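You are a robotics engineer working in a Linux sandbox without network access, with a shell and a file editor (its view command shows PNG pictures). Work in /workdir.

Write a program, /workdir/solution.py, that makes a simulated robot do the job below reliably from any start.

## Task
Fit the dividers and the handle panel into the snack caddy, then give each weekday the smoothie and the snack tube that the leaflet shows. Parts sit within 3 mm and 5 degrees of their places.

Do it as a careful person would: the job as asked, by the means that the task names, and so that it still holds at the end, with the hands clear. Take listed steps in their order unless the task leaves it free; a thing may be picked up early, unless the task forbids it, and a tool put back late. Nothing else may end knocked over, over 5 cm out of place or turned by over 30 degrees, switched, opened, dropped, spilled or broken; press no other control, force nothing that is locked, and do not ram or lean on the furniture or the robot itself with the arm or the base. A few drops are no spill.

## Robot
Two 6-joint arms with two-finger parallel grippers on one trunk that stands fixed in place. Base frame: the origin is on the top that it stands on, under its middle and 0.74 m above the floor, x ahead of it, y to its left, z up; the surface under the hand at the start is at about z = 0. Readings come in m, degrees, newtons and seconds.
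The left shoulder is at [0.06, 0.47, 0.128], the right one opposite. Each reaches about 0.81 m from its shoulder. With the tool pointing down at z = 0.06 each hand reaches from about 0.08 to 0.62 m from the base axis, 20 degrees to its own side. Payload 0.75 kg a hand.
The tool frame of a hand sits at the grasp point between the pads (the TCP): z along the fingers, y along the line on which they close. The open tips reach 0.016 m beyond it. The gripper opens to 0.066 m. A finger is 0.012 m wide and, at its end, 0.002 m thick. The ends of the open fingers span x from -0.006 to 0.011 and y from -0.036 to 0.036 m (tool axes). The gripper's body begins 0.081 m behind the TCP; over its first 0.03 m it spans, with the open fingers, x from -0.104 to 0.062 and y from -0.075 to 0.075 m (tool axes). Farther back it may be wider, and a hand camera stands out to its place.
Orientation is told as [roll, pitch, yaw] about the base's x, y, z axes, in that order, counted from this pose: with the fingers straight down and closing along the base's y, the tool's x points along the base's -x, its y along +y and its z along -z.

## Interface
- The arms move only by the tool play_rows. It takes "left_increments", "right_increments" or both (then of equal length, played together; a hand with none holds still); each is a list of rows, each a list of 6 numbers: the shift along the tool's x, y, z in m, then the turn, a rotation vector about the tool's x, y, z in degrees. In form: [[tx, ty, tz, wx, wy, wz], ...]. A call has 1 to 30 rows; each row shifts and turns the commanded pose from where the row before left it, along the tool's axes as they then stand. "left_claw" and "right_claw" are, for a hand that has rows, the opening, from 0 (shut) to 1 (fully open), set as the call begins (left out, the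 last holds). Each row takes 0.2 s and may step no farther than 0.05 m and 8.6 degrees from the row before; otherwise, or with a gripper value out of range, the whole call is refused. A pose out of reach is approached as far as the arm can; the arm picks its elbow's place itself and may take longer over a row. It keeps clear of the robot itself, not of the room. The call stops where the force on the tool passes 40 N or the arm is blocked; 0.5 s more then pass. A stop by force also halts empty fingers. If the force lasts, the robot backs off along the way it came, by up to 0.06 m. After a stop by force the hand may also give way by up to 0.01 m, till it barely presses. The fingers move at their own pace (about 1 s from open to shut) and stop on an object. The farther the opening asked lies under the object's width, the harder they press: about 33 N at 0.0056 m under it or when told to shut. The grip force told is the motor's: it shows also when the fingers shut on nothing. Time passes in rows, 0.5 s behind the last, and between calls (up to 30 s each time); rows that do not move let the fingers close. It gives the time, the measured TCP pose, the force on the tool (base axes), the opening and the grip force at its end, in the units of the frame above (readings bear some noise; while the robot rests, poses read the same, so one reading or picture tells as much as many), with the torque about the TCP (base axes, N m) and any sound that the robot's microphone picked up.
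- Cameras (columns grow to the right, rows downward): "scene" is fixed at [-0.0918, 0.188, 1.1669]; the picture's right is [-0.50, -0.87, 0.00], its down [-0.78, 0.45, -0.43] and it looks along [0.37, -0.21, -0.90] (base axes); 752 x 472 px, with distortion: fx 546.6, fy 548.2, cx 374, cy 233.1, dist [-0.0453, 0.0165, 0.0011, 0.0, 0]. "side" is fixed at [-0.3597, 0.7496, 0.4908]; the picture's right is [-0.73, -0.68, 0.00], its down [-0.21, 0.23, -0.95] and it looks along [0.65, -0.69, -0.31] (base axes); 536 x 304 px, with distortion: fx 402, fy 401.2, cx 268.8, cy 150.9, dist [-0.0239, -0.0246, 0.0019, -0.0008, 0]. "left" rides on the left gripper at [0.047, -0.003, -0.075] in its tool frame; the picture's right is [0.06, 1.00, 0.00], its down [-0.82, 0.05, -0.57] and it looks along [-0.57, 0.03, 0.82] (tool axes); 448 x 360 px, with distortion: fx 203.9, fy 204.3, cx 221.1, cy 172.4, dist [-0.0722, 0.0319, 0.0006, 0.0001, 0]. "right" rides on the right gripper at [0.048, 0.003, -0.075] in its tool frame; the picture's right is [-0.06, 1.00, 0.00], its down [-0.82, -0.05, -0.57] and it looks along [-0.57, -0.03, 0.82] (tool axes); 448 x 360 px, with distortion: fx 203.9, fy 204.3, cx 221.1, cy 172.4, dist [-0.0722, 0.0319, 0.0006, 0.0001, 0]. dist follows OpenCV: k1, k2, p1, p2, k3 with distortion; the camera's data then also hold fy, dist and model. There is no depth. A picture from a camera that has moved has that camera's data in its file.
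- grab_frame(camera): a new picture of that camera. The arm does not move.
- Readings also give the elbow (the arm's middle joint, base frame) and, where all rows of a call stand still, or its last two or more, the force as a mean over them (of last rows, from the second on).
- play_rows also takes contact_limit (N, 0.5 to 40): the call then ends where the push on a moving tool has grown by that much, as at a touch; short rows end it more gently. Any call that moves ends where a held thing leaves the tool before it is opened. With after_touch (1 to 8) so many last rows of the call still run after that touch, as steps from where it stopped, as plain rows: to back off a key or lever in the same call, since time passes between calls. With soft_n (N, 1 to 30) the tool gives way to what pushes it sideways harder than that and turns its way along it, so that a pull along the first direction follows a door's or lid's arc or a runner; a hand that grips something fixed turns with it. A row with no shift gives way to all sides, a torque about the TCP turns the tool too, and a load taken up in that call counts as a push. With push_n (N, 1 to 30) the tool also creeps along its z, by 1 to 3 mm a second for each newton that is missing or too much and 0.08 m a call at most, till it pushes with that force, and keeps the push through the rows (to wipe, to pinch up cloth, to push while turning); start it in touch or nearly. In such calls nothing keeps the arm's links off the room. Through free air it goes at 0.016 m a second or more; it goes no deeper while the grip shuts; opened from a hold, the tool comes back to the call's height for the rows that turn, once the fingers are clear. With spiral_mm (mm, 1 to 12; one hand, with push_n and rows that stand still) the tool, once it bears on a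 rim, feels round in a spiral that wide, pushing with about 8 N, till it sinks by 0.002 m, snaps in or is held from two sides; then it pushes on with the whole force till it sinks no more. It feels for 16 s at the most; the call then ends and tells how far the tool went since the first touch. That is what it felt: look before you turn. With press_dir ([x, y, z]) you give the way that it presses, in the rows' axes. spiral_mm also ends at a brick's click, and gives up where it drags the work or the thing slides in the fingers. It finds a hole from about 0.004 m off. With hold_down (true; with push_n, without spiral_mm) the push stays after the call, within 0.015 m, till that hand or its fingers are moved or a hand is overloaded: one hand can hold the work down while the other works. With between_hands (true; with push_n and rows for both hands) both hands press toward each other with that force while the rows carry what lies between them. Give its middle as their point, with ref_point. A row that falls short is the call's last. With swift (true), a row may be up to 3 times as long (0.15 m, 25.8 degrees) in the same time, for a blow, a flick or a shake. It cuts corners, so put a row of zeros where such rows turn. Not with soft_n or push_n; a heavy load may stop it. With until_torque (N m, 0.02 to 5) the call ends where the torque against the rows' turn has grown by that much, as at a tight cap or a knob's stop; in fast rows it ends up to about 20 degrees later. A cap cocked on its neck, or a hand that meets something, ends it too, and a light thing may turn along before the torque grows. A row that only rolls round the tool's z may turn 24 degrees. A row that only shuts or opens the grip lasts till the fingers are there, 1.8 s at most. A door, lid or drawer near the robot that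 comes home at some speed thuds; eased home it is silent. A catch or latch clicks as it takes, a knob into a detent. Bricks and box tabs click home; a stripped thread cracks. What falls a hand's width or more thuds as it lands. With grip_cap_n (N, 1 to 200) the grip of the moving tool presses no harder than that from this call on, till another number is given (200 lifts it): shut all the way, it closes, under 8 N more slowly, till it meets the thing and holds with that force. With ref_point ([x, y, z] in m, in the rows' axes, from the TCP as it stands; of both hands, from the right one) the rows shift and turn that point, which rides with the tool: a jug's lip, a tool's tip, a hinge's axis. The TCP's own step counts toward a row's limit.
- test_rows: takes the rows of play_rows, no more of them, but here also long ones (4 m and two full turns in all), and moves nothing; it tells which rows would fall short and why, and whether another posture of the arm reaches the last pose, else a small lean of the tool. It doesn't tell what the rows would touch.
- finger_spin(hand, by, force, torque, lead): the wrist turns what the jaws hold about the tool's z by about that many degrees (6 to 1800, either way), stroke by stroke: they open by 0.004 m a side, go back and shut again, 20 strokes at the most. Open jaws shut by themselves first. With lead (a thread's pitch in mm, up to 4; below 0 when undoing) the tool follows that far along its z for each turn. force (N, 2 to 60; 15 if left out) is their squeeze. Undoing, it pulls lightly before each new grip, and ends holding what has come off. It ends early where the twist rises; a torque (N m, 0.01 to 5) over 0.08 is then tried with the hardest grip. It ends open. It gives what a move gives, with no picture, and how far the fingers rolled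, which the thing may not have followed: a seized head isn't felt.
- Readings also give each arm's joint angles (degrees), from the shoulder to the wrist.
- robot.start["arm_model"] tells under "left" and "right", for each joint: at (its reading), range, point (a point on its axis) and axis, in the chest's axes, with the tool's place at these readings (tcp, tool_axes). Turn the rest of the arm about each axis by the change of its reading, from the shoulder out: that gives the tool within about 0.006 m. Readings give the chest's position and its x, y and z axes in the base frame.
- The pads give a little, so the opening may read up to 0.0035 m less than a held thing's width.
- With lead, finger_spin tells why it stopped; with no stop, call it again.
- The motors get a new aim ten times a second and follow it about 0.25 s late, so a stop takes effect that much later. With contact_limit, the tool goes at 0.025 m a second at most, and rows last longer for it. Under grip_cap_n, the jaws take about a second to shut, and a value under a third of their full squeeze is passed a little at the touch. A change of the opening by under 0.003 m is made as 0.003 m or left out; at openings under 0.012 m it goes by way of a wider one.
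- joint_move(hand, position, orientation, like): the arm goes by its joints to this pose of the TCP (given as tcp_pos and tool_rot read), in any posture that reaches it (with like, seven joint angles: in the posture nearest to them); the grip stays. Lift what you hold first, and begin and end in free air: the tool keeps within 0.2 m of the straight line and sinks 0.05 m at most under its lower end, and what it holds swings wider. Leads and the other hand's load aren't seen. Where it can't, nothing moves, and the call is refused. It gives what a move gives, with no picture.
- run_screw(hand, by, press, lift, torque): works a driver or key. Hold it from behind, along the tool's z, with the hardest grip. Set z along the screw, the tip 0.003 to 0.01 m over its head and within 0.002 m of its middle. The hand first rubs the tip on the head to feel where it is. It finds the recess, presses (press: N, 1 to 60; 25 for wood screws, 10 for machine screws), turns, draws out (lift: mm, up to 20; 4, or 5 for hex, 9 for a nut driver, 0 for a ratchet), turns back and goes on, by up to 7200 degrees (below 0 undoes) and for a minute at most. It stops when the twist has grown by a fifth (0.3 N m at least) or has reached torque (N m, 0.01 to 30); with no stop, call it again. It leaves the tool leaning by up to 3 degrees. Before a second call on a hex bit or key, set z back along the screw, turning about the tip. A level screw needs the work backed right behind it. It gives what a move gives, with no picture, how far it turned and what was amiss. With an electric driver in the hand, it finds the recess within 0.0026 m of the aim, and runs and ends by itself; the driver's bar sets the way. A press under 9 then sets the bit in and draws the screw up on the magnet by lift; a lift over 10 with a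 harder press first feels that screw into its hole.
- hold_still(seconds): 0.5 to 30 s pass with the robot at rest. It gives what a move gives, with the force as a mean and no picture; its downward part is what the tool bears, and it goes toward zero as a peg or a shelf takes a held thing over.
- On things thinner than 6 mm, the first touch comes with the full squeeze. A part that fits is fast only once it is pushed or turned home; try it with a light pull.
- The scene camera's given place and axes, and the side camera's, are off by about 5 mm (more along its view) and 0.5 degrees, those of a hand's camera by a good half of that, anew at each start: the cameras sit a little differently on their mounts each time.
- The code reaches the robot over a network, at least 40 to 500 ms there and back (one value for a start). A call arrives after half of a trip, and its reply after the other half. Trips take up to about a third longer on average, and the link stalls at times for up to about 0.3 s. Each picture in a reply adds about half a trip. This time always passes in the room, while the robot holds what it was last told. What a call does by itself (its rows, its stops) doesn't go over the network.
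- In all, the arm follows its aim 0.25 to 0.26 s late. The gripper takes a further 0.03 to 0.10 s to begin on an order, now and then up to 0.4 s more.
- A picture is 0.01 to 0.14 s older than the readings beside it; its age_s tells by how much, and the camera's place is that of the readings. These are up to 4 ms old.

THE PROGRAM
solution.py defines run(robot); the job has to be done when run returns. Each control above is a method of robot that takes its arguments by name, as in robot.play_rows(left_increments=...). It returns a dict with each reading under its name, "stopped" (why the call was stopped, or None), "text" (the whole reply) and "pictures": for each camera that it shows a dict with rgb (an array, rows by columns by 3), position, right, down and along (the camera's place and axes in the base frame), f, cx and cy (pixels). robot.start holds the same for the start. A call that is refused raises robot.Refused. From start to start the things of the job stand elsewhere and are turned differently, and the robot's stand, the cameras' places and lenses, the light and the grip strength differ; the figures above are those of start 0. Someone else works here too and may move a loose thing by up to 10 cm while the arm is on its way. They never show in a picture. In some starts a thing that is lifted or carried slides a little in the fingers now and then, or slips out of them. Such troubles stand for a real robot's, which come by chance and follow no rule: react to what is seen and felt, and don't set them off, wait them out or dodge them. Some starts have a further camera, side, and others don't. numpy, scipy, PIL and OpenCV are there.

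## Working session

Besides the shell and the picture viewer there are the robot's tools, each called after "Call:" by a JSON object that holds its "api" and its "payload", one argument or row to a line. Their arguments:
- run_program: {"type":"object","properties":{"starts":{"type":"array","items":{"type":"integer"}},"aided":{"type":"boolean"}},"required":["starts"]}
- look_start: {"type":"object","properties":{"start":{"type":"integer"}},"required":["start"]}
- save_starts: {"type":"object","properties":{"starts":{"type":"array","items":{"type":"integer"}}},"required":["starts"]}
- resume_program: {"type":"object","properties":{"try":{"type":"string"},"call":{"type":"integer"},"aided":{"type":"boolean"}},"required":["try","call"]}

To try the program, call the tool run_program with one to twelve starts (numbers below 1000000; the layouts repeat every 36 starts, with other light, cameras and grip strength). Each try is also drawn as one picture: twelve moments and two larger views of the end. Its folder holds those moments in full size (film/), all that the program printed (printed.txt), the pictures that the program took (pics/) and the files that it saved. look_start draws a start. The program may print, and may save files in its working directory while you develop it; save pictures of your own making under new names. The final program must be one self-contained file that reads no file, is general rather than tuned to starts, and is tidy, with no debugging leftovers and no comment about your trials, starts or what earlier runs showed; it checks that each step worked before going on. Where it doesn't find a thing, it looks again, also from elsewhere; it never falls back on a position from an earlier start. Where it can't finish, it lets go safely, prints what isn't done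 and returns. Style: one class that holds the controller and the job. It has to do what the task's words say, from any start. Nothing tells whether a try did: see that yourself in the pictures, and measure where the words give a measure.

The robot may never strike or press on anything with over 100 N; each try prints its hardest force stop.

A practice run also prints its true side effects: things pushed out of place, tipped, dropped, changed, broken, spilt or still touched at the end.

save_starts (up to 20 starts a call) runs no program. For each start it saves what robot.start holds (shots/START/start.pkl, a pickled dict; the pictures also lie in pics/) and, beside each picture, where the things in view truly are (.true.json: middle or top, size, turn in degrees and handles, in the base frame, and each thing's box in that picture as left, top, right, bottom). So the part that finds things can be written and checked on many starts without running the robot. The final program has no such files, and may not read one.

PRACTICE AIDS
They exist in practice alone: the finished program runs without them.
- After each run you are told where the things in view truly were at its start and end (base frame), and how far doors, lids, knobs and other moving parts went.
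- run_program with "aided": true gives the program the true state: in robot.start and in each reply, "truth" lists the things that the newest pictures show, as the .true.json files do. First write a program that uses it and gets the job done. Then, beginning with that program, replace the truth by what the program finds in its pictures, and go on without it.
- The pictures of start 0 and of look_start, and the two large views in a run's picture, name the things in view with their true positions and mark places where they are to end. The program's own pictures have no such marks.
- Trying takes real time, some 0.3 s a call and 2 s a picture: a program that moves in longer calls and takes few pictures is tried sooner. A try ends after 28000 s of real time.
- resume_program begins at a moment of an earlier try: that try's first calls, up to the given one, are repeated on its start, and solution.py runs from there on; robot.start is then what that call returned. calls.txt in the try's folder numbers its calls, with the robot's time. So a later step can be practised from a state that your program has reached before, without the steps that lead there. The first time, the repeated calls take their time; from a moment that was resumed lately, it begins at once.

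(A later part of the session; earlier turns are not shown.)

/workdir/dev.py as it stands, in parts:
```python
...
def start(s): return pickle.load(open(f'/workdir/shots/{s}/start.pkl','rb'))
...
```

```bash
cd /workdir; ls; cat src/00_geometry.py
```

```text
core.py
dev.py
mont.py
old
ov1.py
pics
rackviews.pkl
runs
shots
solution.py
src
start0
t1.pkl
t1.py
t2.pkl
t2.py
t3.py
t4.py
t5.py
t6.py
t7.py
t8.py
v
"""Assembles the snack caddy and fills it as its leaflet shows.

Things are found by laying edge models over the pictures. The same fits tell where each hand truly is,
so every grip and every insertion is aimed by sight and checked afterwards.
"""
from functools import lru_cache
from types import SimpleNamespace as Record

import cv2
import numpy as np
from scipy.spatial import ConvexHull
from scipy.spatial.transform import Rotation

# ---------------------------------------------------------------- poses (4 x 4; metres and degrees)

DOWN = np.diag([-1.0, 1.0, -1.0])
LINK_TO_TOOL = np.array([[0.0, 0, 1], [0, 1, 0], [-1, 0, 0]])


def rot(axis, degrees):
    c, s = np.cos(np.radians(degrees)), np.sin(np.radians(degrees))
    if axis == "x":
        return np.array([[1, 0, 0], [0, c, -s], [0, s, c]])
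    if axis == "y":
        return np.array([[c, 0, s], [0, 1, 0], [-s, 0, c]])
    return np.array([[c, -s, 0], [s, c, 0], [0, 0, 1]])


def pose(position=(0, 0, 0), rotation=None):
    T = np.eye(4)
    T[:3, 3] = position
    if rotation is not None:
        T[:3, :3] = rotation
    return T


def flat_pose(x, y, yaw, z=0.0):
    return pose((x, y, z), rot("z", yaw))


def tool_pose(position, yaw, lean=0.0):
    """Fingers down, turned by yaw; a positive lean swings the wrist to the hand camera's side."""
    return pose(position, rot("z", yaw) @ rot("y", -lean) @ DOWN)


def raised(T, height):
    return pose((0, 0, height)) @ T


def inv(T):
    return pose(-T[:3, :3].T @ T[:3, 3], T[:3, :3].T)


def apply(T, points):
    return np.asarray(points, float) @ T[:3, :3].T + T[:3, 3]


def twist(v):
    """The pose that a shift and a rotation vector make."""
    return pose(v[:3], cv2.Rodrigues(np.radians(np.array(v[3:], float)))[0])


def untwist(T):
    return np.r_[T[:3, 3], Rotation.from_matrix(T[:3, :3]).as_rotvec(degrees=True)]


def between(A, B, step, turn):
    """Poses on the straight way from A to B, the last of them B."""
    v = untwist(inv(A) @ B)
    count = int(np.ceil(max(np.linalg.norm(v[:3]) / step, np.linalg.norm(v[3:]) / turn, 1e-9)))
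    return [A @ twist(v * (k + 1) / count) for k in range(count)]


def wrap(degrees, period=360.0):
    return (degrees + period / 2) % period - period / 2


def bearing(vector):
    return np.degrees(np.arctan2(vector[1], vector[0]))


def tilt(T):
    return np.degrees(np.arccos(np.clip(T[2, 2], -1, 1)))


def jacobian(function, x, steps):
    """Changes of the function for one step of each unknown."""
    base = function(x)
    return np.stack([(function(x + 1e-3 * step) - base) * 1e3 for step in np.diag(steps)], -1)


# ---------------------------------------------------------------- arm kinematics
# Joints: waist, shoulder, elbow, forearm roll, wrist pitch, tool roll.

def make_chain(model, chest):
    points = np.array(model["point"]) + chest
    mirror = np.sign(model["axis"][0][2])
    signs = np.array([mirror, 1, 1, mirror, 1, mirror])
    q = np.delete(model["at"], 2) * signs
    elbow = rot("z", -q[0]) @ (points[3] - points[1])
    return Record(shoulder=points[1], signs=signs, limits=np.delete(np.array(model["range"]), 2, axis=0),
                  upper=np.linalg.norm(elbow), fore=np.linalg.norm(points[5] - points[3]),
                  hand=np.linalg.norm(model["tcp"] + chest - points[5]),
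                  bend=np.degrees(np.arctan2(elbow[0], elbow[2])) - q[1])


def links(chain, q):
    """Elbow, wrist and tool pose."""
    waist = rot("z", q[0])
    elbow = chain.shoulder + waist @ rot("y", q[1] + chain.bend)[:, 2] * chain.upper
    forearm = waist @ rot("y", q[1] + q[2] - 90)
    wrist = elbow + forearm[:, 0] * chain.fore
    R = forearm @ rot("x", q[3]) @ rot("y", q[4]) @ rot("x", q[5]) @ LINK_TO_TOOL
    return elbow, wrist, pose(wrist + R[:, 2] * chain.hand, R)


def forward(chain, q):
    return links(chain, q)[2]


def solve(chain, T, near=None):
    """Joints for a tool pose, continuing from the joints near if given; None where it is out of reach."""
    d = T[:3, 3] - T[:3, 2] * chain.hand - chain.shoulder
    span, upper, fore = np.linalg.norm(d), chain.upper, chain.fore
    if not 0.08 < span < upper + fore:
        return None
    at_shoulder = np.arccos((upper ** 2 + span ** 2 - fore ** 2) / (2 * upper * span))
    at_elbow = np.arccos((upper ** 2 + fore ** 2 - span ** 2) / (2 * upper * fore))
    shoulder = np.degrees(np.arctan2(np.hypot(d[0], d[1]), d[2]) - at_shoulder) - chain.bend
    elbow = 180 - np.degrees(at_elbow) + chain.bend
    M = (rot("z", bearing(d)) @ rot("y", shoulder + elbow - 90)).T @ T[:3, :3] @ LINK_TO_TOOL.T
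    pitch = np.degrees(np.arccos(np.clip(M[0, 0], -1, 1)))
    q = np.array([bearing(d), shoulder, elbow, bearing((-M[2, 0], M[1, 0])), pitch, bearing((M[0, 2], M[0, 1]))])
    return q if near is None else near + wrap(q - near)


def joint_room(chain, q):
    """Degrees left to the nearest joint limit, to the stretched elbow and to the straight wrist."""
    if q is None:
        return -90.0
    return min((q - chain.limits[:, 0]).min(), (chain.limits[:, 1] - q).min(), q[2] - chain.bend - 6, q[4] - 14)
```

```bash
cd /workdir; cat src/10_vision.py; cat src/20_models.py; cat dev.py mont.py t8.py
```

```text
# ---------------------------------------------------------------- cameras

def make_camera(picture):
    """A picture with its lens and its pose T (x right, y down, z along the view)."""
    u, _, vt = np.linalg.svd(np.array([picture["right"], picture["down"], picture["along"]]).T)
    rgb = np.ascontiguousarray(picture["rgb"])
    log = np.log(rgb.astype(np.float32) + 14)
    tint = np.dstack([log[..., 0] - log[..., 1], log[..., 1] - log[..., 2]])
    return Record(rgb=rgb, size=np.array(rgb.shape[1::-1]), T=pose(picture["position"], u @ vt), maps={},
                  K=np.array([[picture["f"], 0, picture["cx"]], [0, picture.get("fy", picture["f"]), picture["cy"]],
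                              [0, 0, 1.0]]), dist=np.array(picture.get("dist", np.zeros(5)), float),
                  channels=np.dstack([cv2.GaussianBlur(log.mean(2), (0, 0), 0.5),
                                      1.2 * cv2.GaussianBlur(tint, (0, 0), 0.9)]))


def to_pixels(camera, local):
    """Pixels of points in the camera's axes; points far outside the view stay outside it."""
    z = np.maximum(local[..., 2], 1e-4)
    x, y = local[..., 0] / z, local[..., 1] / z
    r2 = np.minimum(x * x + y * y, 3.0)
    k1, k2, p1, p2, k3 = camera.dist
    gain = 1 + r2 * (k1 + r2 * (k2 + r2 * k3))
    xc, yc = np.clip(x, -2, 2), np.clip(y, -2, 2)
    u = x * gain + 2 * p1 * xc * yc + p2 * (r2 + 2 * xc * xc)
    v = y * gain + p1 * (r2 + 2 * yc * yc) + 2 * p2 * xc * yc
    return np.stack([camera.K[0, 0] * u + camera.K[0, 2], camera.K[1, 1] * v + camera.K[1, 2]], -1)


def project(camera, points):
    return to_pixels(camera, apply(inv(camera.T), points))


def in_picture(camera, pixels, border=3):
    return (pixels > border).all(-1) & (pixels < camera.size - 1 - border).all(-1)


def on_level(camera, pixels, z):
    """Where the rays through the pixels meet the height z."""
    flat = cv2.undistortPoints(np.asarray(pixels, float).reshape(-1, 1, 2), camera.K, camera.dist)[:, 0]
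    rays = np.c_[flat, np.ones(len(flat))] @ camera.T[:3, :3].T
    return camera.T[:3, 3] + rays * ((z - camera.T[2, 3]) / rays[:, 2:])


def pick(image, pixels):
    """The image's values at a grid of pixels."""
    return cv2.remap(image, pixels.astype(np.float32), None, cv2.INTER_LINEAR, borderMode=cv2.BORDER_REPLICATE)


# ---------------------------------------------------------------- shapes
# A shape has edges to look for (ends, the way to the darker side if known, weight)
# and convex solids (sets of planes) that hide what lies behind them.

def new_shape():
    return Record(edges=np.zeros((0, 10)), solids=[])


def add_edge(shape, a, b, darker=(0, 0, 0), weight=1.0):
    shape.edges = np.vstack([shape.edges, np.r_[a, b, darker, weight]])


def add_solid(shape, corners, margin=-0.0002):
    planes = np.unique(np.round(ConvexHull(corners).equations, 7), axis=0)
    planes[:, 3] -= margin
    shape.solids.append(planes)


def add_block(shape, xs, ys, zs, margin=-0.0002):
    add_solid(shape, [(x, y, z) for x in xs for y in ys for z in zs], margin)


def add_shape(shape, other, T, edges=True):
    if edges:
        e = other.edges
        moved = np.c_[apply(T, e[:, :3]), apply(T, e[:, 3:6]), e[:, 6:9] @ T[:3, :3].T, e[:, 9]]
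        shape.edges = np.vstack([shape.edges, moved])
    back = inv(T)
    shape.solids += [planes @ back for planes in other.solids]
    return shape


def hidden(shape, eye, points):
    """Which points have one of the shape's solids between them and the eye."""
    result = np.zeros(len(points), bool)
    for planes in shape.solids:
        slope = planes[:, :3] @ (points - eye).T
        slope[slope == 0] = 1e-12
        t = -(planes[:, :3] @ eye + planes[:, 3])[:, None] / slope
        result |= np.where(slope < 0, t, 0).max(0) < np.minimum(np.where(slope > 0, t, 1).min(0), 1)
    return result


# ---------------------------------------------------------------- edge fitting

DIRECTIONS = 8
FAIR_STEP = 0.035


def colour_steps(camera, pixels, normals, polarity, reach):
    """Offsets along the normals of the five strongest colour steps, and their strengths from 0 to 1."""
    if not len(pixels):
        return np.zeros((0, 5)), np.zeros((0, 5))
    s = np.arange(-reach - 1.5, reach + 1.6, 0.5)
    along = normals[:, ::-1] * [1, -1]
    profile = sum(pick(camera.channels, (pixels + shift * along)[:, None] + s[:, None] * normals[:, None])
                  for shift in (-1.5, -0.5, 0.5, 1.5)) / 4
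    slope = (profile[:, 4:] + profile[:, 3:-1] - profile[:, 1:-3] - profile[:, :-4]) / 3
    size = np.linalg.norm(slope, axis=2)
    left, mid, right = size[:, :-2], size[:, 1:-1], size[:, 2:]
    offsets = s[3:-3] + 0.25 * (right - left) / np.maximum(2 * mid - left - right, 1e-6)
    strength = mid ** 2 / (mid ** 2 + FAIR_STEP ** 2) * ((mid >= left) & (mid > right))
    strength *= np.where(slope[:, 1:-1, 0] * polarity[:, None] > 0.3 * mid, 0.1, 1.0)
    best = np.argsort(-strength, axis=1)[:, :5]
    return np.take_along_axis(offsets, best, 1), np.take_along_axis(strength, best, 1)


def edge_field(channels):
    """Strength and direction of the colour steps in an image."""
    gx, gy = (cv2.Sobel(channels, -1, *order, scale=1 / 8) for order in ((1, 0), (0, 1)))
    xx, xy, yy = (cv2.GaussianBlur((a * b).sum(2), (0, 0), 0.8) for a, b in ((gx, gx), (gx, gy), (gy, gy)))
    power = np.hypot(2 * xy, xx - yy)
    return power / (power + 1.5 * FAIR_STEP ** 2), 0.5 * np.arctan2(2 * xy, xx - yy)


def edge_nearness(field, angle, blur):
    """How much more edge with its normal at that angle lies near each pixel than round about."""
    aligned = np.cos(field[1] - np.float32(angle))
    for _ in range(4):
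        aligned *= aligned
    aligned *= field[0]
    return cv2.GaussianBlur(aligned, (0, 0), blur) - 0.5 * cv2.GaussianBlur(aligned, (0, 0), 3 * blur)


def nearness_maps(camera, blur):
    if blur not in camera.maps:
        field = camera.maps.get("field") or camera.maps.setdefault("field", edge_field(camera.channels))
        camera.maps[blur] = np.array([np.pad(edge_nearness(field, k * np.pi / DIRECTIONS, blur)[1:-1, 1:-1], 1)
                                      for k in range(DIRECTIONS)])
    return camera.maps[blur]


def make_sight(camera, shape, place, cover=None, weight=1.0):
    """One shape in one picture. place(x) is its pose in the camera's axes for the unknowns x;
    cover holds what else may hide it, in the camera's axes."""
    return Record(camera=camera, shape=shape, place=place, cover=cover, weight=weight)


def sample_edges(sight, x, spacing=4.0):
    """Spreads points over the edges that the camera sees."""
    camera, T, edges = sight.camera, sight.place(x), sight.shape.edges
    ends = np.clip(to_pixels(camera, apply(T, edges[:, :6].reshape(-1, 2, 3))), -600, 1200)
    counts = np.clip(np.linalg.norm(ends[:, 0] - ends[:, 1], axis=1) / spacing + 0.6, 0, 120).astype(int)
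    index = np.repeat(np.arange(len(edges)), counts)
    share = (np.arange(len(index)) - np.repeat(np.cumsum(counts) - counts, counts) + 0.5) / counts[index]
    e = edges[index]
    points = e[:, :3] + share[:, None] * (e[:, 3:6] - e[:, :3])
    local = apply(T, points)
    pixels = to_pixels(camera, local)
    keep = (local[:, 2] > 0.02) & in_picture(camera, pixels)
    if sight.cover:
        keep[keep] = ~hidden(sight.cover, np.zeros(3), local[keep])
    keep[keep] = ~hidden(sight.shape, inv(T)[:3, 3], points[keep])
    sight.points, sight.pixels, e = points[keep], pixels[keep], e[keep]
    along = to_pixels(camera, apply(T, sight.points + 1e-3 * (e[:, 3:6] - e[:, :3]))) - sight.pixels
    sight.normals = along[:, ::-1] * [-1, 1] / np.maximum(np.linalg.norm(along, axis=1), 1e-9)[:, None]
    darker = to_pixels(camera, apply(T, sight.points + 1e-4 * e[:, 6:9])) - sight.pixels
    sight.polarity = np.sign((darker * sight.normals).sum(1)) * e[:, 6:9].any(1)
    sight.weights = e[:, 9] * sight.weight


def point_shifts(sights, x):
    return np.vstack([to_pixels(s.camera, apply(s.place(x), s.points)) - s.pixels for s in sights])


def refine(sights, spread, x=None, stages=((3.0, 2.0, 1.4), (1.4, 1.0, 0.8, 0.8))):
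    """Moves the unknowns x, which scatter by spread round zero, till the shapes lie on the pictures' edges.
    Gives x, its covariance, the matched share of the edges (score) and their amount (support)."""
    spread = np.array(spread, float)
    x = np.zeros(len(spread)) if x is None else x
    for widths in stages:
        for s in sights:
            sample_edges(s, x)
        steps = [colour_steps(s.camera, s.pixels, s.normals, s.polarity, np.ceil(2.5 * widths[0])) for s in sights]
        offsets, strengths = (np.vstack(column) for column in zip(*steps))
        normals, weights = np.vstack([s.normals for s in sights]), np.concatenate([s.weights for s in sights])
        slopes = np.einsum("nak,na->nk", jacobian(lambda v: point_shifts(sights, v), x, spread), normals)
        for width in widths:
            across = (point_shifts(sights, x) * normals).sum(1)
            z, step = x / spread, np.zeros(len(x))
            for _ in range(4):
                miss = offsets - (across + slopes @ step)[:, None]
                like = strengths * np.exp(-0.5 * (miss / width) ** 2)
                match = like.max(1)
                like *= (weights / (like.sum(1) + 0.25))[:, None] / width ** 2
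                info = (slopes.T * like.sum(1)) @ slopes + np.eye(len(x))
                step += np.linalg.solve(info, slopes.T @ (like * miss).sum(1) - z - step)
            x = x + step * spread
    support = float(match @ weights)
    score = support / max(weights.sum(), 1e-9)
    return Record(x=x, cov=np.linalg.inv(info) * np.outer(spread, spread), score=score, support=support,
                  merit=support * score - 0.5 * ((x / spread) ** 2).sum())


def guesses(sights, spread, count):
    """The most promising, mutually different values of the unknowns within about two spreads."""
    rng, size = np.random.default_rng(0), len(spread)
    parts = []
    for s in sights:
        sample_edges(s, np.zeros(size), spacing=7.0)
        angles = np.arctan2(s.normals[:, 1], s.normals[:, 0])
        slopes = jacobian(lambda v: point_shifts([s], v), np.zeros(size), spread).astype(np.float32)
        parts.append((s, np.round(angles / np.pi * DIRECTIONS).astype(int) % DIRECTIONS, slopes))
    stacked = np.vstack([slopes.reshape(-1, size) for _, _, slopes in parts])
    if not len(stacked):
        return [np.zeros(size)]
    metric = 2 * stacked.T @ stacked / len(stacked)

    def value(z, blur):
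        total = -0.075 * (z ** 2).sum(1)
        for s, directions, slopes in parts:
            u, v = (np.clip(s.pixels[:, k].astype(np.float32) + 0.5 + z @ slopes[:, k].T, 0, s.camera.size[k] - 1)
                    .astype(np.int32) for k in (0, 1))
            total = total + nearness_maps(s.camera, blur)[directions, v, u] @ s.weights * blur
        return total

    def distinct(z, values, number, apart):
        chosen, order = [], np.argsort(-values)[:1500]
        while len(order) and len(chosen) < number:
            chosen.append(order[0])
            d = z[order] - z[order[0]]
            order = order[((d @ metric) * d).sum(1) > apart ** 2]
        return z[chosen]

    z = rng.normal(size=(int(np.clip(25 * np.trace(metric), 600, 8000)), size)).astype(np.float32)
    z = distinct(z, value(z, 3.0), 20, 5.0)
    for blur, reach in ((3.0, 3.5), (3.0, 2.5), (1.4, 2.0), (1.4, 1.5), (1.4, 1.0)):
        root = np.linalg.cholesky(np.linalg.inv(metric * size / reach ** 2 / 1.5 + 3 * np.eye(size)))
        tries = (z[:, None] + rng.normal(size=(len(z), 50, size)) @ root.T).astype(np.float32)
        tries[:, 0] = z
        values = value(tries.reshape(-1, size), blur).reshape(len(z), -1)
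        z = tries[np.arange(len(z)), values.argmax(1)]
    return list(distinct(z, values.max(1), count, 3.0) * spread)


def search(sights, spread, count=3):
    """Like refine, but the shapes may lie far from where they are expected."""
    spread = np.array(spread, float)
    fits = [refine(sights, spread, x, ((2.0, 1.4), (1.2, 0.9))) for x in guesses(sights, spread, count)]
    return refine(sights, spread, max(fits, key=lambda fit: fit.merit).x, ((1.2, 0.9, 0.8),))


def locate(camera, shape, level, cover=None, base=0.0, turns=360, count=8):
    """Finds an upright shape anywhere on the table by its square-set edges at the height level."""
    cell, half = 0.0025, 190
    middle = np.array([0.3, 0.05])
    axis = (np.arange(2 * half + 1) - half) * cell
    grid = np.dstack([*np.meshgrid(axis + middle[0], axis + middle[1]), np.full((len(axis),) * 2, base + level)])
    field = edge_field(pick(camera.channels, project(camera, grid)))
    lines = [e for e in shape.edges if max(abs(e[2] - level), abs(e[5] - level)) < 0.002]
    found = []
    for yaw in np.arange(0, 90, 3.0):
        maps = [edge_nearness(field, np.radians(yaw + 90 * k), 1.4) for k in (1, 0)]
        for quarter in range(turns // 90):
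            R, total = rot("z", yaw + 90 * quarter), np.zeros((2 * half - 140,) * 2, np.float32)
            for e in lines:
                run = e[3:6] - e[:3]
                steps = int(np.linalg.norm(run) / 0.012)
                for k in range(steps):
                    u, v = np.round((R @ (e[:3] + run * (k + 0.5) / steps))[:2] / cell).astype(int) + 70
                    total += maps[(quarter + (abs(run[1]) > abs(run[0]))) % 2][v:v + len(total), u:u + len(total)]
            for _ in range(2):
                v, u = np.unravel_index(total.argmax(), total.shape)
                found.append((total[v, u], *(middle + axis[[u + 70, v + 70]]), yaw + 90 * quarter))
                cv2.circle(total, (int(u), int(v)), 8, -1.0, -1)
    tried, best = [], None
    for _, x, y, yaw in sorted(found, reverse=True):
        if len(tried) < count and all(np.hypot(x - a, y - b) > 0.012 or abs(wrap(yaw - c, turns)) > 8
                                      for a, b, c in tried):
            tried.append((x, y, yaw))
            sight = make_sight(camera, shape, lambda v: inv(camera.T) @ flat_pose(x + v[0], y + v[1], yaw + v[2],
                                                                                  base + v[3]), cover)
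            fit = search([sight], (0.005, 0.005, 2.0, 0.006), 2)
            if best is None or fit.merit > best.merit:
                best, fit.place = fit, fit.x[:3] + (x, y, yaw)
    return best


# ---------------------------------------------------------------- the things of the job
# The caddy's axes: x along it from Monday to Friday, y from the weekday strip to the back, z up from its foot.

LENGTH, WIDTH, RIM, FLOOR, WALL, PAD = 0.132, 0.058, 0.0555, 0.0065, 0.006, 0.003
GROOVES = (-0.075, -0.025, 0.025, 0.075)
STRIP = (0.019, 0.041)
BOARD_TOP = 0.009
DIVIDER = Record(length=0.0515, height=0.049, thickness=0.004)
PANEL = Record(length=0.125, height=0.125, thickness=0.006)
RACK_PLACES = [flat_pose(0, y, 0, BOARD_TOP) for y in (-0.09, -0.03, 0.03, 0.09)] + [flat_pose(0.115, 0, 90, BOARD_TOP)]
SEATS = [flat_pose(x, 0, 90, FLOOR) for x in GROOVES] + [flat_pose(0, 0, 0, FLOOR)]


@lru_cache(None)
def caddy_shape():
    shape = new_shape()
    add_block(shape, (-LENGTH, LENGTH), (-WIDTH, WIDTH), (0, FLOOR))
    top = RIM - 0.0005
    for turn in (0, 90, 180, 270):
        half, depth, grooves, gap = (WIDTH, LENGTH, (0.0,), 0.0034) if turn % 180 else (LENGTH, WIDTH, GROOVES, 0.0025)
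        face, end = depth - WALL - PAD, half - WALL - PAD
        side = new_shape()
        add_block(side, (-half, half), (depth - WALL, depth), (0, top))
        add_edge(side, (-half, depth, top), (half, depth, top), weight=0.7)
        add_edge(side, (-half, depth, 0), (half, depth, 0), weight=0.5)
        add_edge(side, (half, depth, 0), (half, depth, top), weight=0.7)
        add_edge(side, (end, face, FLOOR), (end, face, top), weight=0.3)
        marks = [-end] + [g + s * gap for g in grooves for s in (-1, 1)] + [end]
        for a, b in zip(marks[::2], marks[1::2]):
            add_block(side, (a, b), (face, depth - WALL), (0, top))
            add_edge(side, (a + 0.001, face, top), (b - 0.001, face, top), darker=(0, -1, 0))
            add_edge(side, (a, face, FLOOR), (b, face, FLOOR), weight=0.3)
        for g in grooves:
            for s in (-1, 1):
                add_edge(side, (g + s * gap, face, FLOOR), (g + s * gap, face, top), darker=(-s, 0, 0), weight=1.5)
        add_shape(shape, side, flat_pose(0, 0, turn))
    return shape


def plate_shape(half_outlines, thickness, half_solids):
    """A plate in the x-z plane, mirrored about x = 0; the figures are millimetres."""
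    shape = new_shape()
    faces = (-thickness / 2, thickness / 2)
    for half in half_outlines:
        ring = np.array(half + [(-x, z) for x, z in half[::-1]]) / 1000
        for (x0, z0), (x1, z1) in zip(ring, np.roll(ring, -1, 0)):
            add_edge(shape, (x0, faces[0], z0), (x0, faces[1], z0))
            for y in faces:
                add_edge(shape, (x0, y, z0), (x1, y, z1))
    for corners in half_solids:
        for side in (-1, 1):
            add_solid(shape, [(side * x / 1000, y, z / 1000) for x, z in corners for y in faces])
    return shape


@lru_cache(None)
def divider_shape():
    return plate_shape([[(49.5, 0), (51.5, 2), (51.5, 49), (5.5, 49), (3.7, 47), (3.7, 24.5)]], DIVIDER.thickness,
                       [[(3.7, 0), (49.5, 0), (51.5, 2), (51.5, 49), (5.5, 49), (3.7, 47)],
                        [(-5, 0), (5, 0), (5, 24.5), (-5, 24.5)]])


@lru_cache(None)
def panel_shape():
    notches = [corner for x in (25, 75) for corner in ((x - 2.6, 0), (x - 2.6, 25), (x + 2.6, 25), (x + 2.6, 0))]
    outline = notches + [(123, 0), (125, 2), (125, 47), (123, 49), (62, 49), (50, 115), (40, 125)]
    feet = [[(a, 0), (b, 0), (b, 26), (a, 26)] for a, b in ((-22.4, 22.4), (27.6, 72.4))]
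    return plate_shape([outline, [(29, 89), (36, 96), (36, 104), (29, 111)]], PANEL.thickness, feet + [
        [(77.6, 0), (123, 0), (125, 2), (125, 47), (123, 49), (77.6, 49)], [(-1, 25), (80, 25), (80, 49), (-1, 49)],
        [(-1, 48), (62, 48), (54.7, 89), (-1, 89)], [(36, 88), (54.7, 88), (50, 115), (36, 115)],
        [(-1, 111), (50.7, 111), (50, 115), (40, 125), (-1, 125)]])


@lru_cache(None)
def rack_shape():
    """The board with the rails between which the dividers and the panel stand."""
    shape = new_shape()
    corners = [(-0.07, -0.131), (0.141, -0.131), (0.141, 0.131), (-0.07, 0.131)]
    for a, b in zip(corners, corners[1:] + corners[:1]):
        add_edge(shape, (*a, BOARD_TOP), (*b, BOARD_TOP), weight=0.3)
    for index, place in enumerate(RACK_PLACES):
        length, gap, height = (0.036, 0.0025, 0.011) if index < 4 else (0.072, 0.0035, 0.018)
        rails = new_shape()
        for side in (-1, 1):
            add_block(rails, (-length, length), (side * gap, side * (gap + 0.006)), (0, height), margin=0.0005)
        add_shape(shape, rails, place)
    return shape


# ---------------------------------------------------------------- the gripper
# Sections of a finger: z, its two x, and its two y counted from the pad.

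FINGER = ((0.016, -0.003, 0.009, 0.0, 0.001), (-0.025, -0.018, 0.021, 0.004, 0.024),
          (-0.04, -0.026, 0.029, 0.005, 0.026), (-0.065, -0.022, 0.025, 0.006, 0.026))
GRIPPER_BLOCKS = (((-0.03, 0.03), (-0.075, 0.075), (-0.09, -0.063)), ((-0.112, -0.03), (-0.03, 0.03), (-0.125, -0.085)),
                  ((-0.035, 0.035), (-0.035, 0.035), (-0.22, -0.09)), ((0.03, 0.062), (-0.012, 0.012), (-0.087, -0.064)))


@lru_cache(None)
def gripper_shape(millimetres, body):
    """The fingers at an opening, with the edges by which the hand's own camera knows them."""
    shape, gap = new_shape(), millimetres / 2000
    for side in (-1, 1):
        for sections in (FINGER[:2], FINGER[1:]):
            add_solid(shape, [(x, side * (gap + y), z) for z, x0, x1, y0, y1 in sections
                              for x in (x0, x1) for y in (y0, y1)], margin=0.0015 if not body else 0.003)
    for block in GRIPPER_BLOCKS if body else ():
        add_block(shape, *block, margin=0.004)
    return shape


def finger_edges(opening):
    shape = new_shape()
    for side in (-1, 1):
        near, far = (0.00836, side * (opening / 2 + 0.0002), 0.0158), (-0.0017, side * (opening / 2 + 0.0002), 0.0158)
        add_edge(shape, near, far, darker=(0, side, 0), weight=3)
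        add_edge(shape, far, (-0.02374, side * (opening / 2 + 0.00628), -0.045), darker=(0, side, 0))
        add_edge(shape, np.add(near, (0, side * 0.0004, 0)), (0.01348, side * (opening / 2 + 0.01478), -0.012),
                 darker=(0, 0, -1))
    return shape
import os;os.environ["OMP_NUM_THREADS"]="1";os.environ["OPENBLAS_NUM_THREADS"]="1"
import glob
for f in sorted(glob.glob('/workdir/src/[0-8]*.py')): exec(compile(open(f).read(),f,'exec'))
import pickle,json,time,sys
from mont import mont
cv2.setNumThreads(1)
np.set_printoptions(precision=3,suppress=True,linewidth=200)
def canvas(cam,s=1.0,gamma=0.8):
    im=np.clip((cam.rgb[...,::-1]/255.)**gamma*255,0,255).astype(np.uint8)
    return cv2.resize(im,None,fx=s,fy=s,interpolation=cv2.INTER_CUBIC)
def show(sights,x,s=1.0,im=None):
    cam=sights[0].camera
    if im is None: im=canvas(cam,s)
    for si in sights:
        if si.camera is not cam: continue
        sample_edges(si,x);o,st=colour_steps(cam,si.pixels,si.normals,si.polarity,3)
        for p,m in zip(si.pixels,(st*np.exp(-0.5*(o/0.9)**2)).max(1)):
            cv2.circle(im,tuple((((p+0.5)*s-0.5)*8).astype(int)),6 if s<2 else 8,(0,255,0) if m>0.4 else (0,0,255),-1,cv2.LINE_AA,3)
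    return im
def readpose(r,h): return pose(r[h+'_tcp_pos'],Rotation.from_euler('xyz',r[h+'_tool_rot'],degrees=True).as_matrix()@DOWN)
def start(s): return pickle.load(open(f'/workdir/shots/{s}/start.pkl','rb'))
def truth(s): return json.load(open(f'/workdir/shots/{s}/pics/000_scene.true.json'))['things']
import cv2,numpy as np,sys,os
def mont(files,out,cols=3,s=1.0,rot=False):
    ims=[]
    for f in files:
        im=cv2.imread(f) if isinstance(f,str) else f
        if rot: im=im[::-1,::-1].copy()
        if s!=1: im=cv2.resize(im,None,fx=s,fy=s,interpolation=cv2.INTER_CUBIC if s>1 else cv2.INTER_AREA)
        if isinstance(f,str): cv2.putText(im,os.path.basename(f)[:-4],(4,14),0,0.5,(0,255,255),1)
        ims.append(im)
    h=max(i.shape[0] for i in ims);w=max(i.shape[1] for i in ims)
    ims=[np.pad(i,((0,h-i.shape[0]),(0,w-i.shape[1]),(0,0))) for i in ims]
    while len(ims)%cols: ims.append(np.zeros_like(ims[0]))
    cv2.imwrite(out,np.vstack([np.hstack(ims[i:i+cols]) for i in range(0,len(ims),cols)]))
if __name__=='__main__':
    mont(sys.argv[4:],sys.argv[1],int(sys.argv[2]),float(sys.argv[3]))
from dev import *
from multiprocessing import Pool
def job(s):
    st=start(s);cam=make_camera(st['pictures']['scene']);tr=truth(s)
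    t=time.time()
    c=locate(cam,caddy_shape(),RIM,turns=180)
    rack=add_shape(new_shape(),rack_shape(),np.eye(4))
    for i,P in enumerate(RACK_PLACES): add_shape(rack,divider_shape() if i<4 else panel_shape(),P)
    r=locate(cam,rack,0.058)
    tc=tr[0];D=np.mean([x['centre'] for x in tr if x['name']=='divider'],0);yaw=[x['yaw'] for x in tr if x['name']=='divider'][0]
    return '%d caddy %s %.1f z%.0f sc %.2f %d| rack %s %.1f z%.0f sc %.2f %d| %.1fs'%(s,((c.place[:2]-tc['centre'][:2])*1e3).round(0),wrap(c.place[2]-tc['yaw'],180),c.x[3]*1e3,c.score,c.support,((r.place[:2]-D[:2])*1e3).round(0),wrap(r.place[2]-yaw),r.x[3]*1e3,r.score,r.support,time.time()-t)
for l in Pool(2).map(job,range(36)): print(l)
```

```bash
cd /workdir; cat src/exp_util.py; cat shots/0/pics/000_scene.true.json | python3 -c "
import json,sys
d=json.load(sys.stdin)
print(d.keys())
for t in d['things']: print(t)
"; ls runs; python3 -c "
import pickle
s=pickle.load(open('shots/0/start.pkl','rb'))
for k,v in s.items():
    print(k, (v if k not in('pictures','text') else list(v)[:4]))
"
```

```text
import pickle, time
class Exp:
    def __init__(s, robot):
        s.robot=robot; s.r=robot.start; s.log=[]
        s.ch={h:Chain(robot.start['arm_model'][h],np.array(robot.start['chest position'])) for h in('left','right')}
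        s.cmd={h:s.read(h) for h in s.ch}
    def read(s,h):
        return pose(s.r[h+'_tcp_pos'],Rotation.from_euler('xyz',s.r[h+'_tool_rot'],degrees=True).as_matrix()@DOWN)
    def q(s,h): return s.ch[h].from_reading(s.r[h+'_joint angles'])
    def rec(s,h,tag=''):
        s.log.append(dict(h=h,tag=tag,cmd=s.cmd[h].copy(),T=s.read(h),q=s.q(h),r={k:v for k,v in s.r.items() if k not in('text','truth')}))
    def path(s,h,Ts,tag='',**k):
        rows=[];c=s.cmd[h]
        for T in Ts:
            v=untwist(inv(c)@T);rows.append(list(v[:3])+list(np.degrees(v[3:])));c=T
        for i in range(0,len(rows),30):
            s.r=s.robot.play_rows(**{h+'_increments':rows[i:i+30]},**k)
        s.cmd[h]=c; s.rec(h,tag)
        if s.r['stopped']: print('STOP',s.r['stopped'])
    def go(s,h,T,sp=0.04,sa=8,tag='',**k):
        c=s.cmd[h];v=untwist(inv(c)@T)
        n=int(max(1,np.ceil(np.linalg.norm(v[:3])/sp),np.ceil(np.degrees(np.linalg.norm(v[3:]))/sa)))
        s.path(h,[c@twist(v*(i+1)/n) for i in range(n)],tag,**k)
    def jm(s,h,T,like=None,tag='jm'):
        k={} if like is None else dict(like=s.ch[h].to_reading(like))
        s.r=s.robot.joint_move(hand=h,position=T[:3,3].tolist(),orientation=Rotation.from_matrix(T[:3,:3]@DOWN).as_euler('xyz',degrees=True).tolist(),**k)
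        s.cmd[h]=T.copy(); s.rec(h,tag)
    def snap(s,c):
        r=s.robot.grab_frame(camera=c)
        s.log[-1].setdefault('pics',{})[c]=r['pictures'][c]; s.log[-1]['truth']=r.get('truth')
    def save(s): pickle.dump(dict(log=s.log,start=s.robot.start),open('log.pkl','wb'))
dict_keys(['time_s', 'things'])
{'name': 'snack caddy', 'centre': [0.218, -0.07, 0.028], 'size': [0.264, 0.116, 0.056], 'yaw': 13.0, 'tilt': 0, 'foot_top_z': [0.0, 0.056], 'box': [341, 231, 465, 358]}
{'name': 'divider', 'centre': [0.293, 0.342, 0.034], 'size': [0.103, 0.004, 0.049], 'yaw': 0.0, 'tilt': 0, 'foot_top_z': [0.009, 0.058], 'box': [198, 332, 225, 381]}
{'name': 'divider', 'centre': [0.293, 0.282, 0.034], 'size': [0.103, 0.004, 0.049], 'yaw': 0.0, 'tilt': 0, 'foot_top_z': [0.009, 0.058], 'box': [225, 318, 252, 366]}
{'name': 'divider', 'centre': [0.293, 0.222, 0.034], 'size': [0.103, 0.004, 0.049], 'yaw': 0.0, 'tilt': 0, 'foot_top_z': [0.009, 0.058], 'box': [251, 304, 277, 352]}
{'name': 'divider', 'centre': [0.293, 0.162, 0.034], 'size': [0.103, 0.004, 0.049], 'yaw': 0.0, 'tilt': 0, 'foot_top_z': [0.009, 0.058], 'box': [277, 290, 303, 338]}
{'name': 'handle panel', 'centre': [0.408, 0.252, 0.072], 'size': [0.25, 0.006, 0.125], 'yaw': -90.0, 'tilt': 0, 'foot_top_z': [0.009, 0.134], 'box': [172, 258, 283, 321]}
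{'name': 'strawberry smoothie', 'centre': [0.408, -0.315, 0.059], 'size': [0.039, 0.039, 0.1], 'yaw': -105.0, 'tilt': 0, 'foot_top_z': [0.009, 0.109], 'box': [439, 156, 459, 190]}
{'name': 'mango smoothie', 'centre': [0.417, -0.169, 0.05], 'size': [0.039, 0.039, 0.1], 'yaw': 98.0, 'tilt': 0, 'foot_top_z': [0.0, 0.1], 'box': [385, 182, 403, 216]}
{'name': 'blueberry smoothie', 'centre': [0.331, -0.337, 0.059], 'size': [0.039, 0.039, 0.1], 'yaw': -11.0, 'tilt': 0, 'foot_top_z': [0.009, 0.109], 'box': [463, 177, 486, 211]}
{'name': 'strawberry smoothie', 'centre': [0.478, -0.554, 0.02], 'size': [0.039, 0.039, 0.1], 'yaw': 3.0, 'tilt': 90, 'foot_top_z': [-0.003, 0.042], 'box': [490, 113, 521, 129]}
{'name': 'mango smoothie', 'centre': [0.408, -0.381, 0.059], 'size': [0.039, 0.039, 0.1], 'yaw': -69.0, 'tilt': 0, 'foot_top_z': [0.009, 0.109], 'box': [461, 144, 482, 178]}
{'name': 'raisin tube', 'centre': [0.171, -0.257, 0.018], 'size': [0.037, 0.037, 0.082], 'yaw': -91.0, 'tilt': 90, 'foot_top_z': [-0.003, 0.04], 'box': [466, 252, 501, 291]}
{'name': 'pistachio tube', 'centre': [0.272, -0.426, 0.05], 'size': [0.037, 0.037, 0.082], 'yaw': -71.0, 'tilt': 0, 'foot_top_z': [0.009, 0.091], 'box': [509, 183, 533, 213]}
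{'name': 'apricot tube', 'centre': [0.071, -0.334, 0.041], 'size': [0.037, 0.037, 0.082], 'yaw': 2.0, 'tilt': 0, 'foot_top_z': [0.0, 0.082], 'box': [527, 275, 554, 303]}
{'name': 'cashew tube', 'centre': [0.342, -0.241, 0.05], 'size': [0.037, 0.037, 0.082], 'yaw': 7.0, 'tilt': 0, 'foot_top_z': [0.009, 0.091], 'box': [428, 194, 448, 225]}
{'name': 'almond tube', 'centre': [0.432, -0.23, 0.05], 'size': [0.037, 0.037, 0.082], 'yaw': -101.0, 'tilt': 0, 'foot_top_z': [0.009, 0.091], 'box': [404, 167, 422, 197]}
003_start0
004_start0
005_start1
005_start13
005_start2
006_start1
stopped None
text ['t', 'i', 'm', 'e']
time_s 0.0
left_tcp_pos [0.3954, 0.4686, 0.2621]
left_tool_rot [0.1, 1.2, 0.0]
left_wrist_force [0.3, -0.2, 0.6]
left_ft_torque [-0.01, -0.07, 0.0]
left_opening 0.066
left_grip_force 0.0
left_joint angles [0.3, -3.5, 0.0, 87.6, -0.1, 97.1, 0.2]
left_elbow [0.101, 0.4699, 0.431]
right_tcp_pos [0.2985, -0.3744, 0.2691]
right_tool_rot [-0.5, 0.9, 0.3]
right_wrist_force [-0.3, 0.0, 0.2]
right_ft_torque [0.01, 0.0, 0.01]
right_opening 0.066
right_grip_force 0.1
right_joint angles [21.9, -18.2, 0.0, 101.0, -0.1, 98.2, 21.6]
right_elbow [0.0261, -0.4839, 0.432]
chest position [-0.0001, -0.0001, 0.1282]
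chest axes [[1.0, 0.0, 0.0], [0.0, 1.0, 0.0], [0.0, 0.0, 1.0]]
pictures ['scene', 'right', 'left', 'side']
arm_model {'left': {'at': [0.29, -3.47, 0.0, 87.61, -0.11, 97.14, 0.19], 'range': [[-175.0, 175.0], [-104.0, 70.0], [0.0, 0.0], [2.0, 178.0], [-175.0, 175.0], [-105.0, 126.0], [-175.0, 175.0]], 'point': [[0.06, 0.47, -0.048], [0.06, 0.47, 0.0], [0.06, 0.47, 0.0], [0.1013, 0.4698, 0.3031], [0.3003, 0.4688, 0.3235], [0.3997, 0.4683, 0.3337], [0.3974, 0.4685, 0.229]], 'axis': [[0.0, 0.0, -1.0], [0.005, 1.0, 0.0], [0.0, 0.0, 0.0], [0.005, 1.0, 0.0], [-0.9948, 0.005, -0.1019], [0.0049, 1.0, 0.0019], [0.0224, -0.002, 0.9997]], 'slides': [False, False, False, False, False, False, False], 'tcp': [0.3953, 0.4687, 0.134], 'tool_axes': [[-0.9998, 0.0006, 0.0216], [0.0007, 1.0, 0.002], [-0.0216, 0.002, -0.9998]]}, 'right': {'at': [21.95, -18.17, 0.0, 101.03, -0.06, 98.22, 21.57], 'range': [[-175.0, 175.0], [-104.0, 70.0], [0.0, 0.0], [2.0, 178.0], [-175.0, 175.0], [-105.0, 126.0], [-175.0, 175.0]], 'point': [[0.06, -0.47, -0.048], [0.06, -0.47, 0.0], [0.06, -0.47, 0.0], [0.0257, -0.4838, 0.3036], [0.2098, -0.4097, 0.3285], [0.3018, -0.3726, 0.3409], [0.3, -0.3734, 0.2362]], 'axis': [[0.0, 0.0, 1.0], [-0.3737, 0.9275, 0.0], [0.0, 0.0, 0.0], [-0.3737, 0.9275, 0.0], [0.9204, 0.3708, 0.1243], [-0.3736, 0.9276, -0.0011], [-0.0171, -0.008, -0.9998]], 'slides': [False, False, False, False, False, False, False], 'tcp': [0.2985, -0.3742, 0.1412], 'tool_axes': [[-0.9999, -0.0055, 0.0163], [-0.0057, 1.0, -0.0079], [-0.0163, -0.008, -0.9998]]}}
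```

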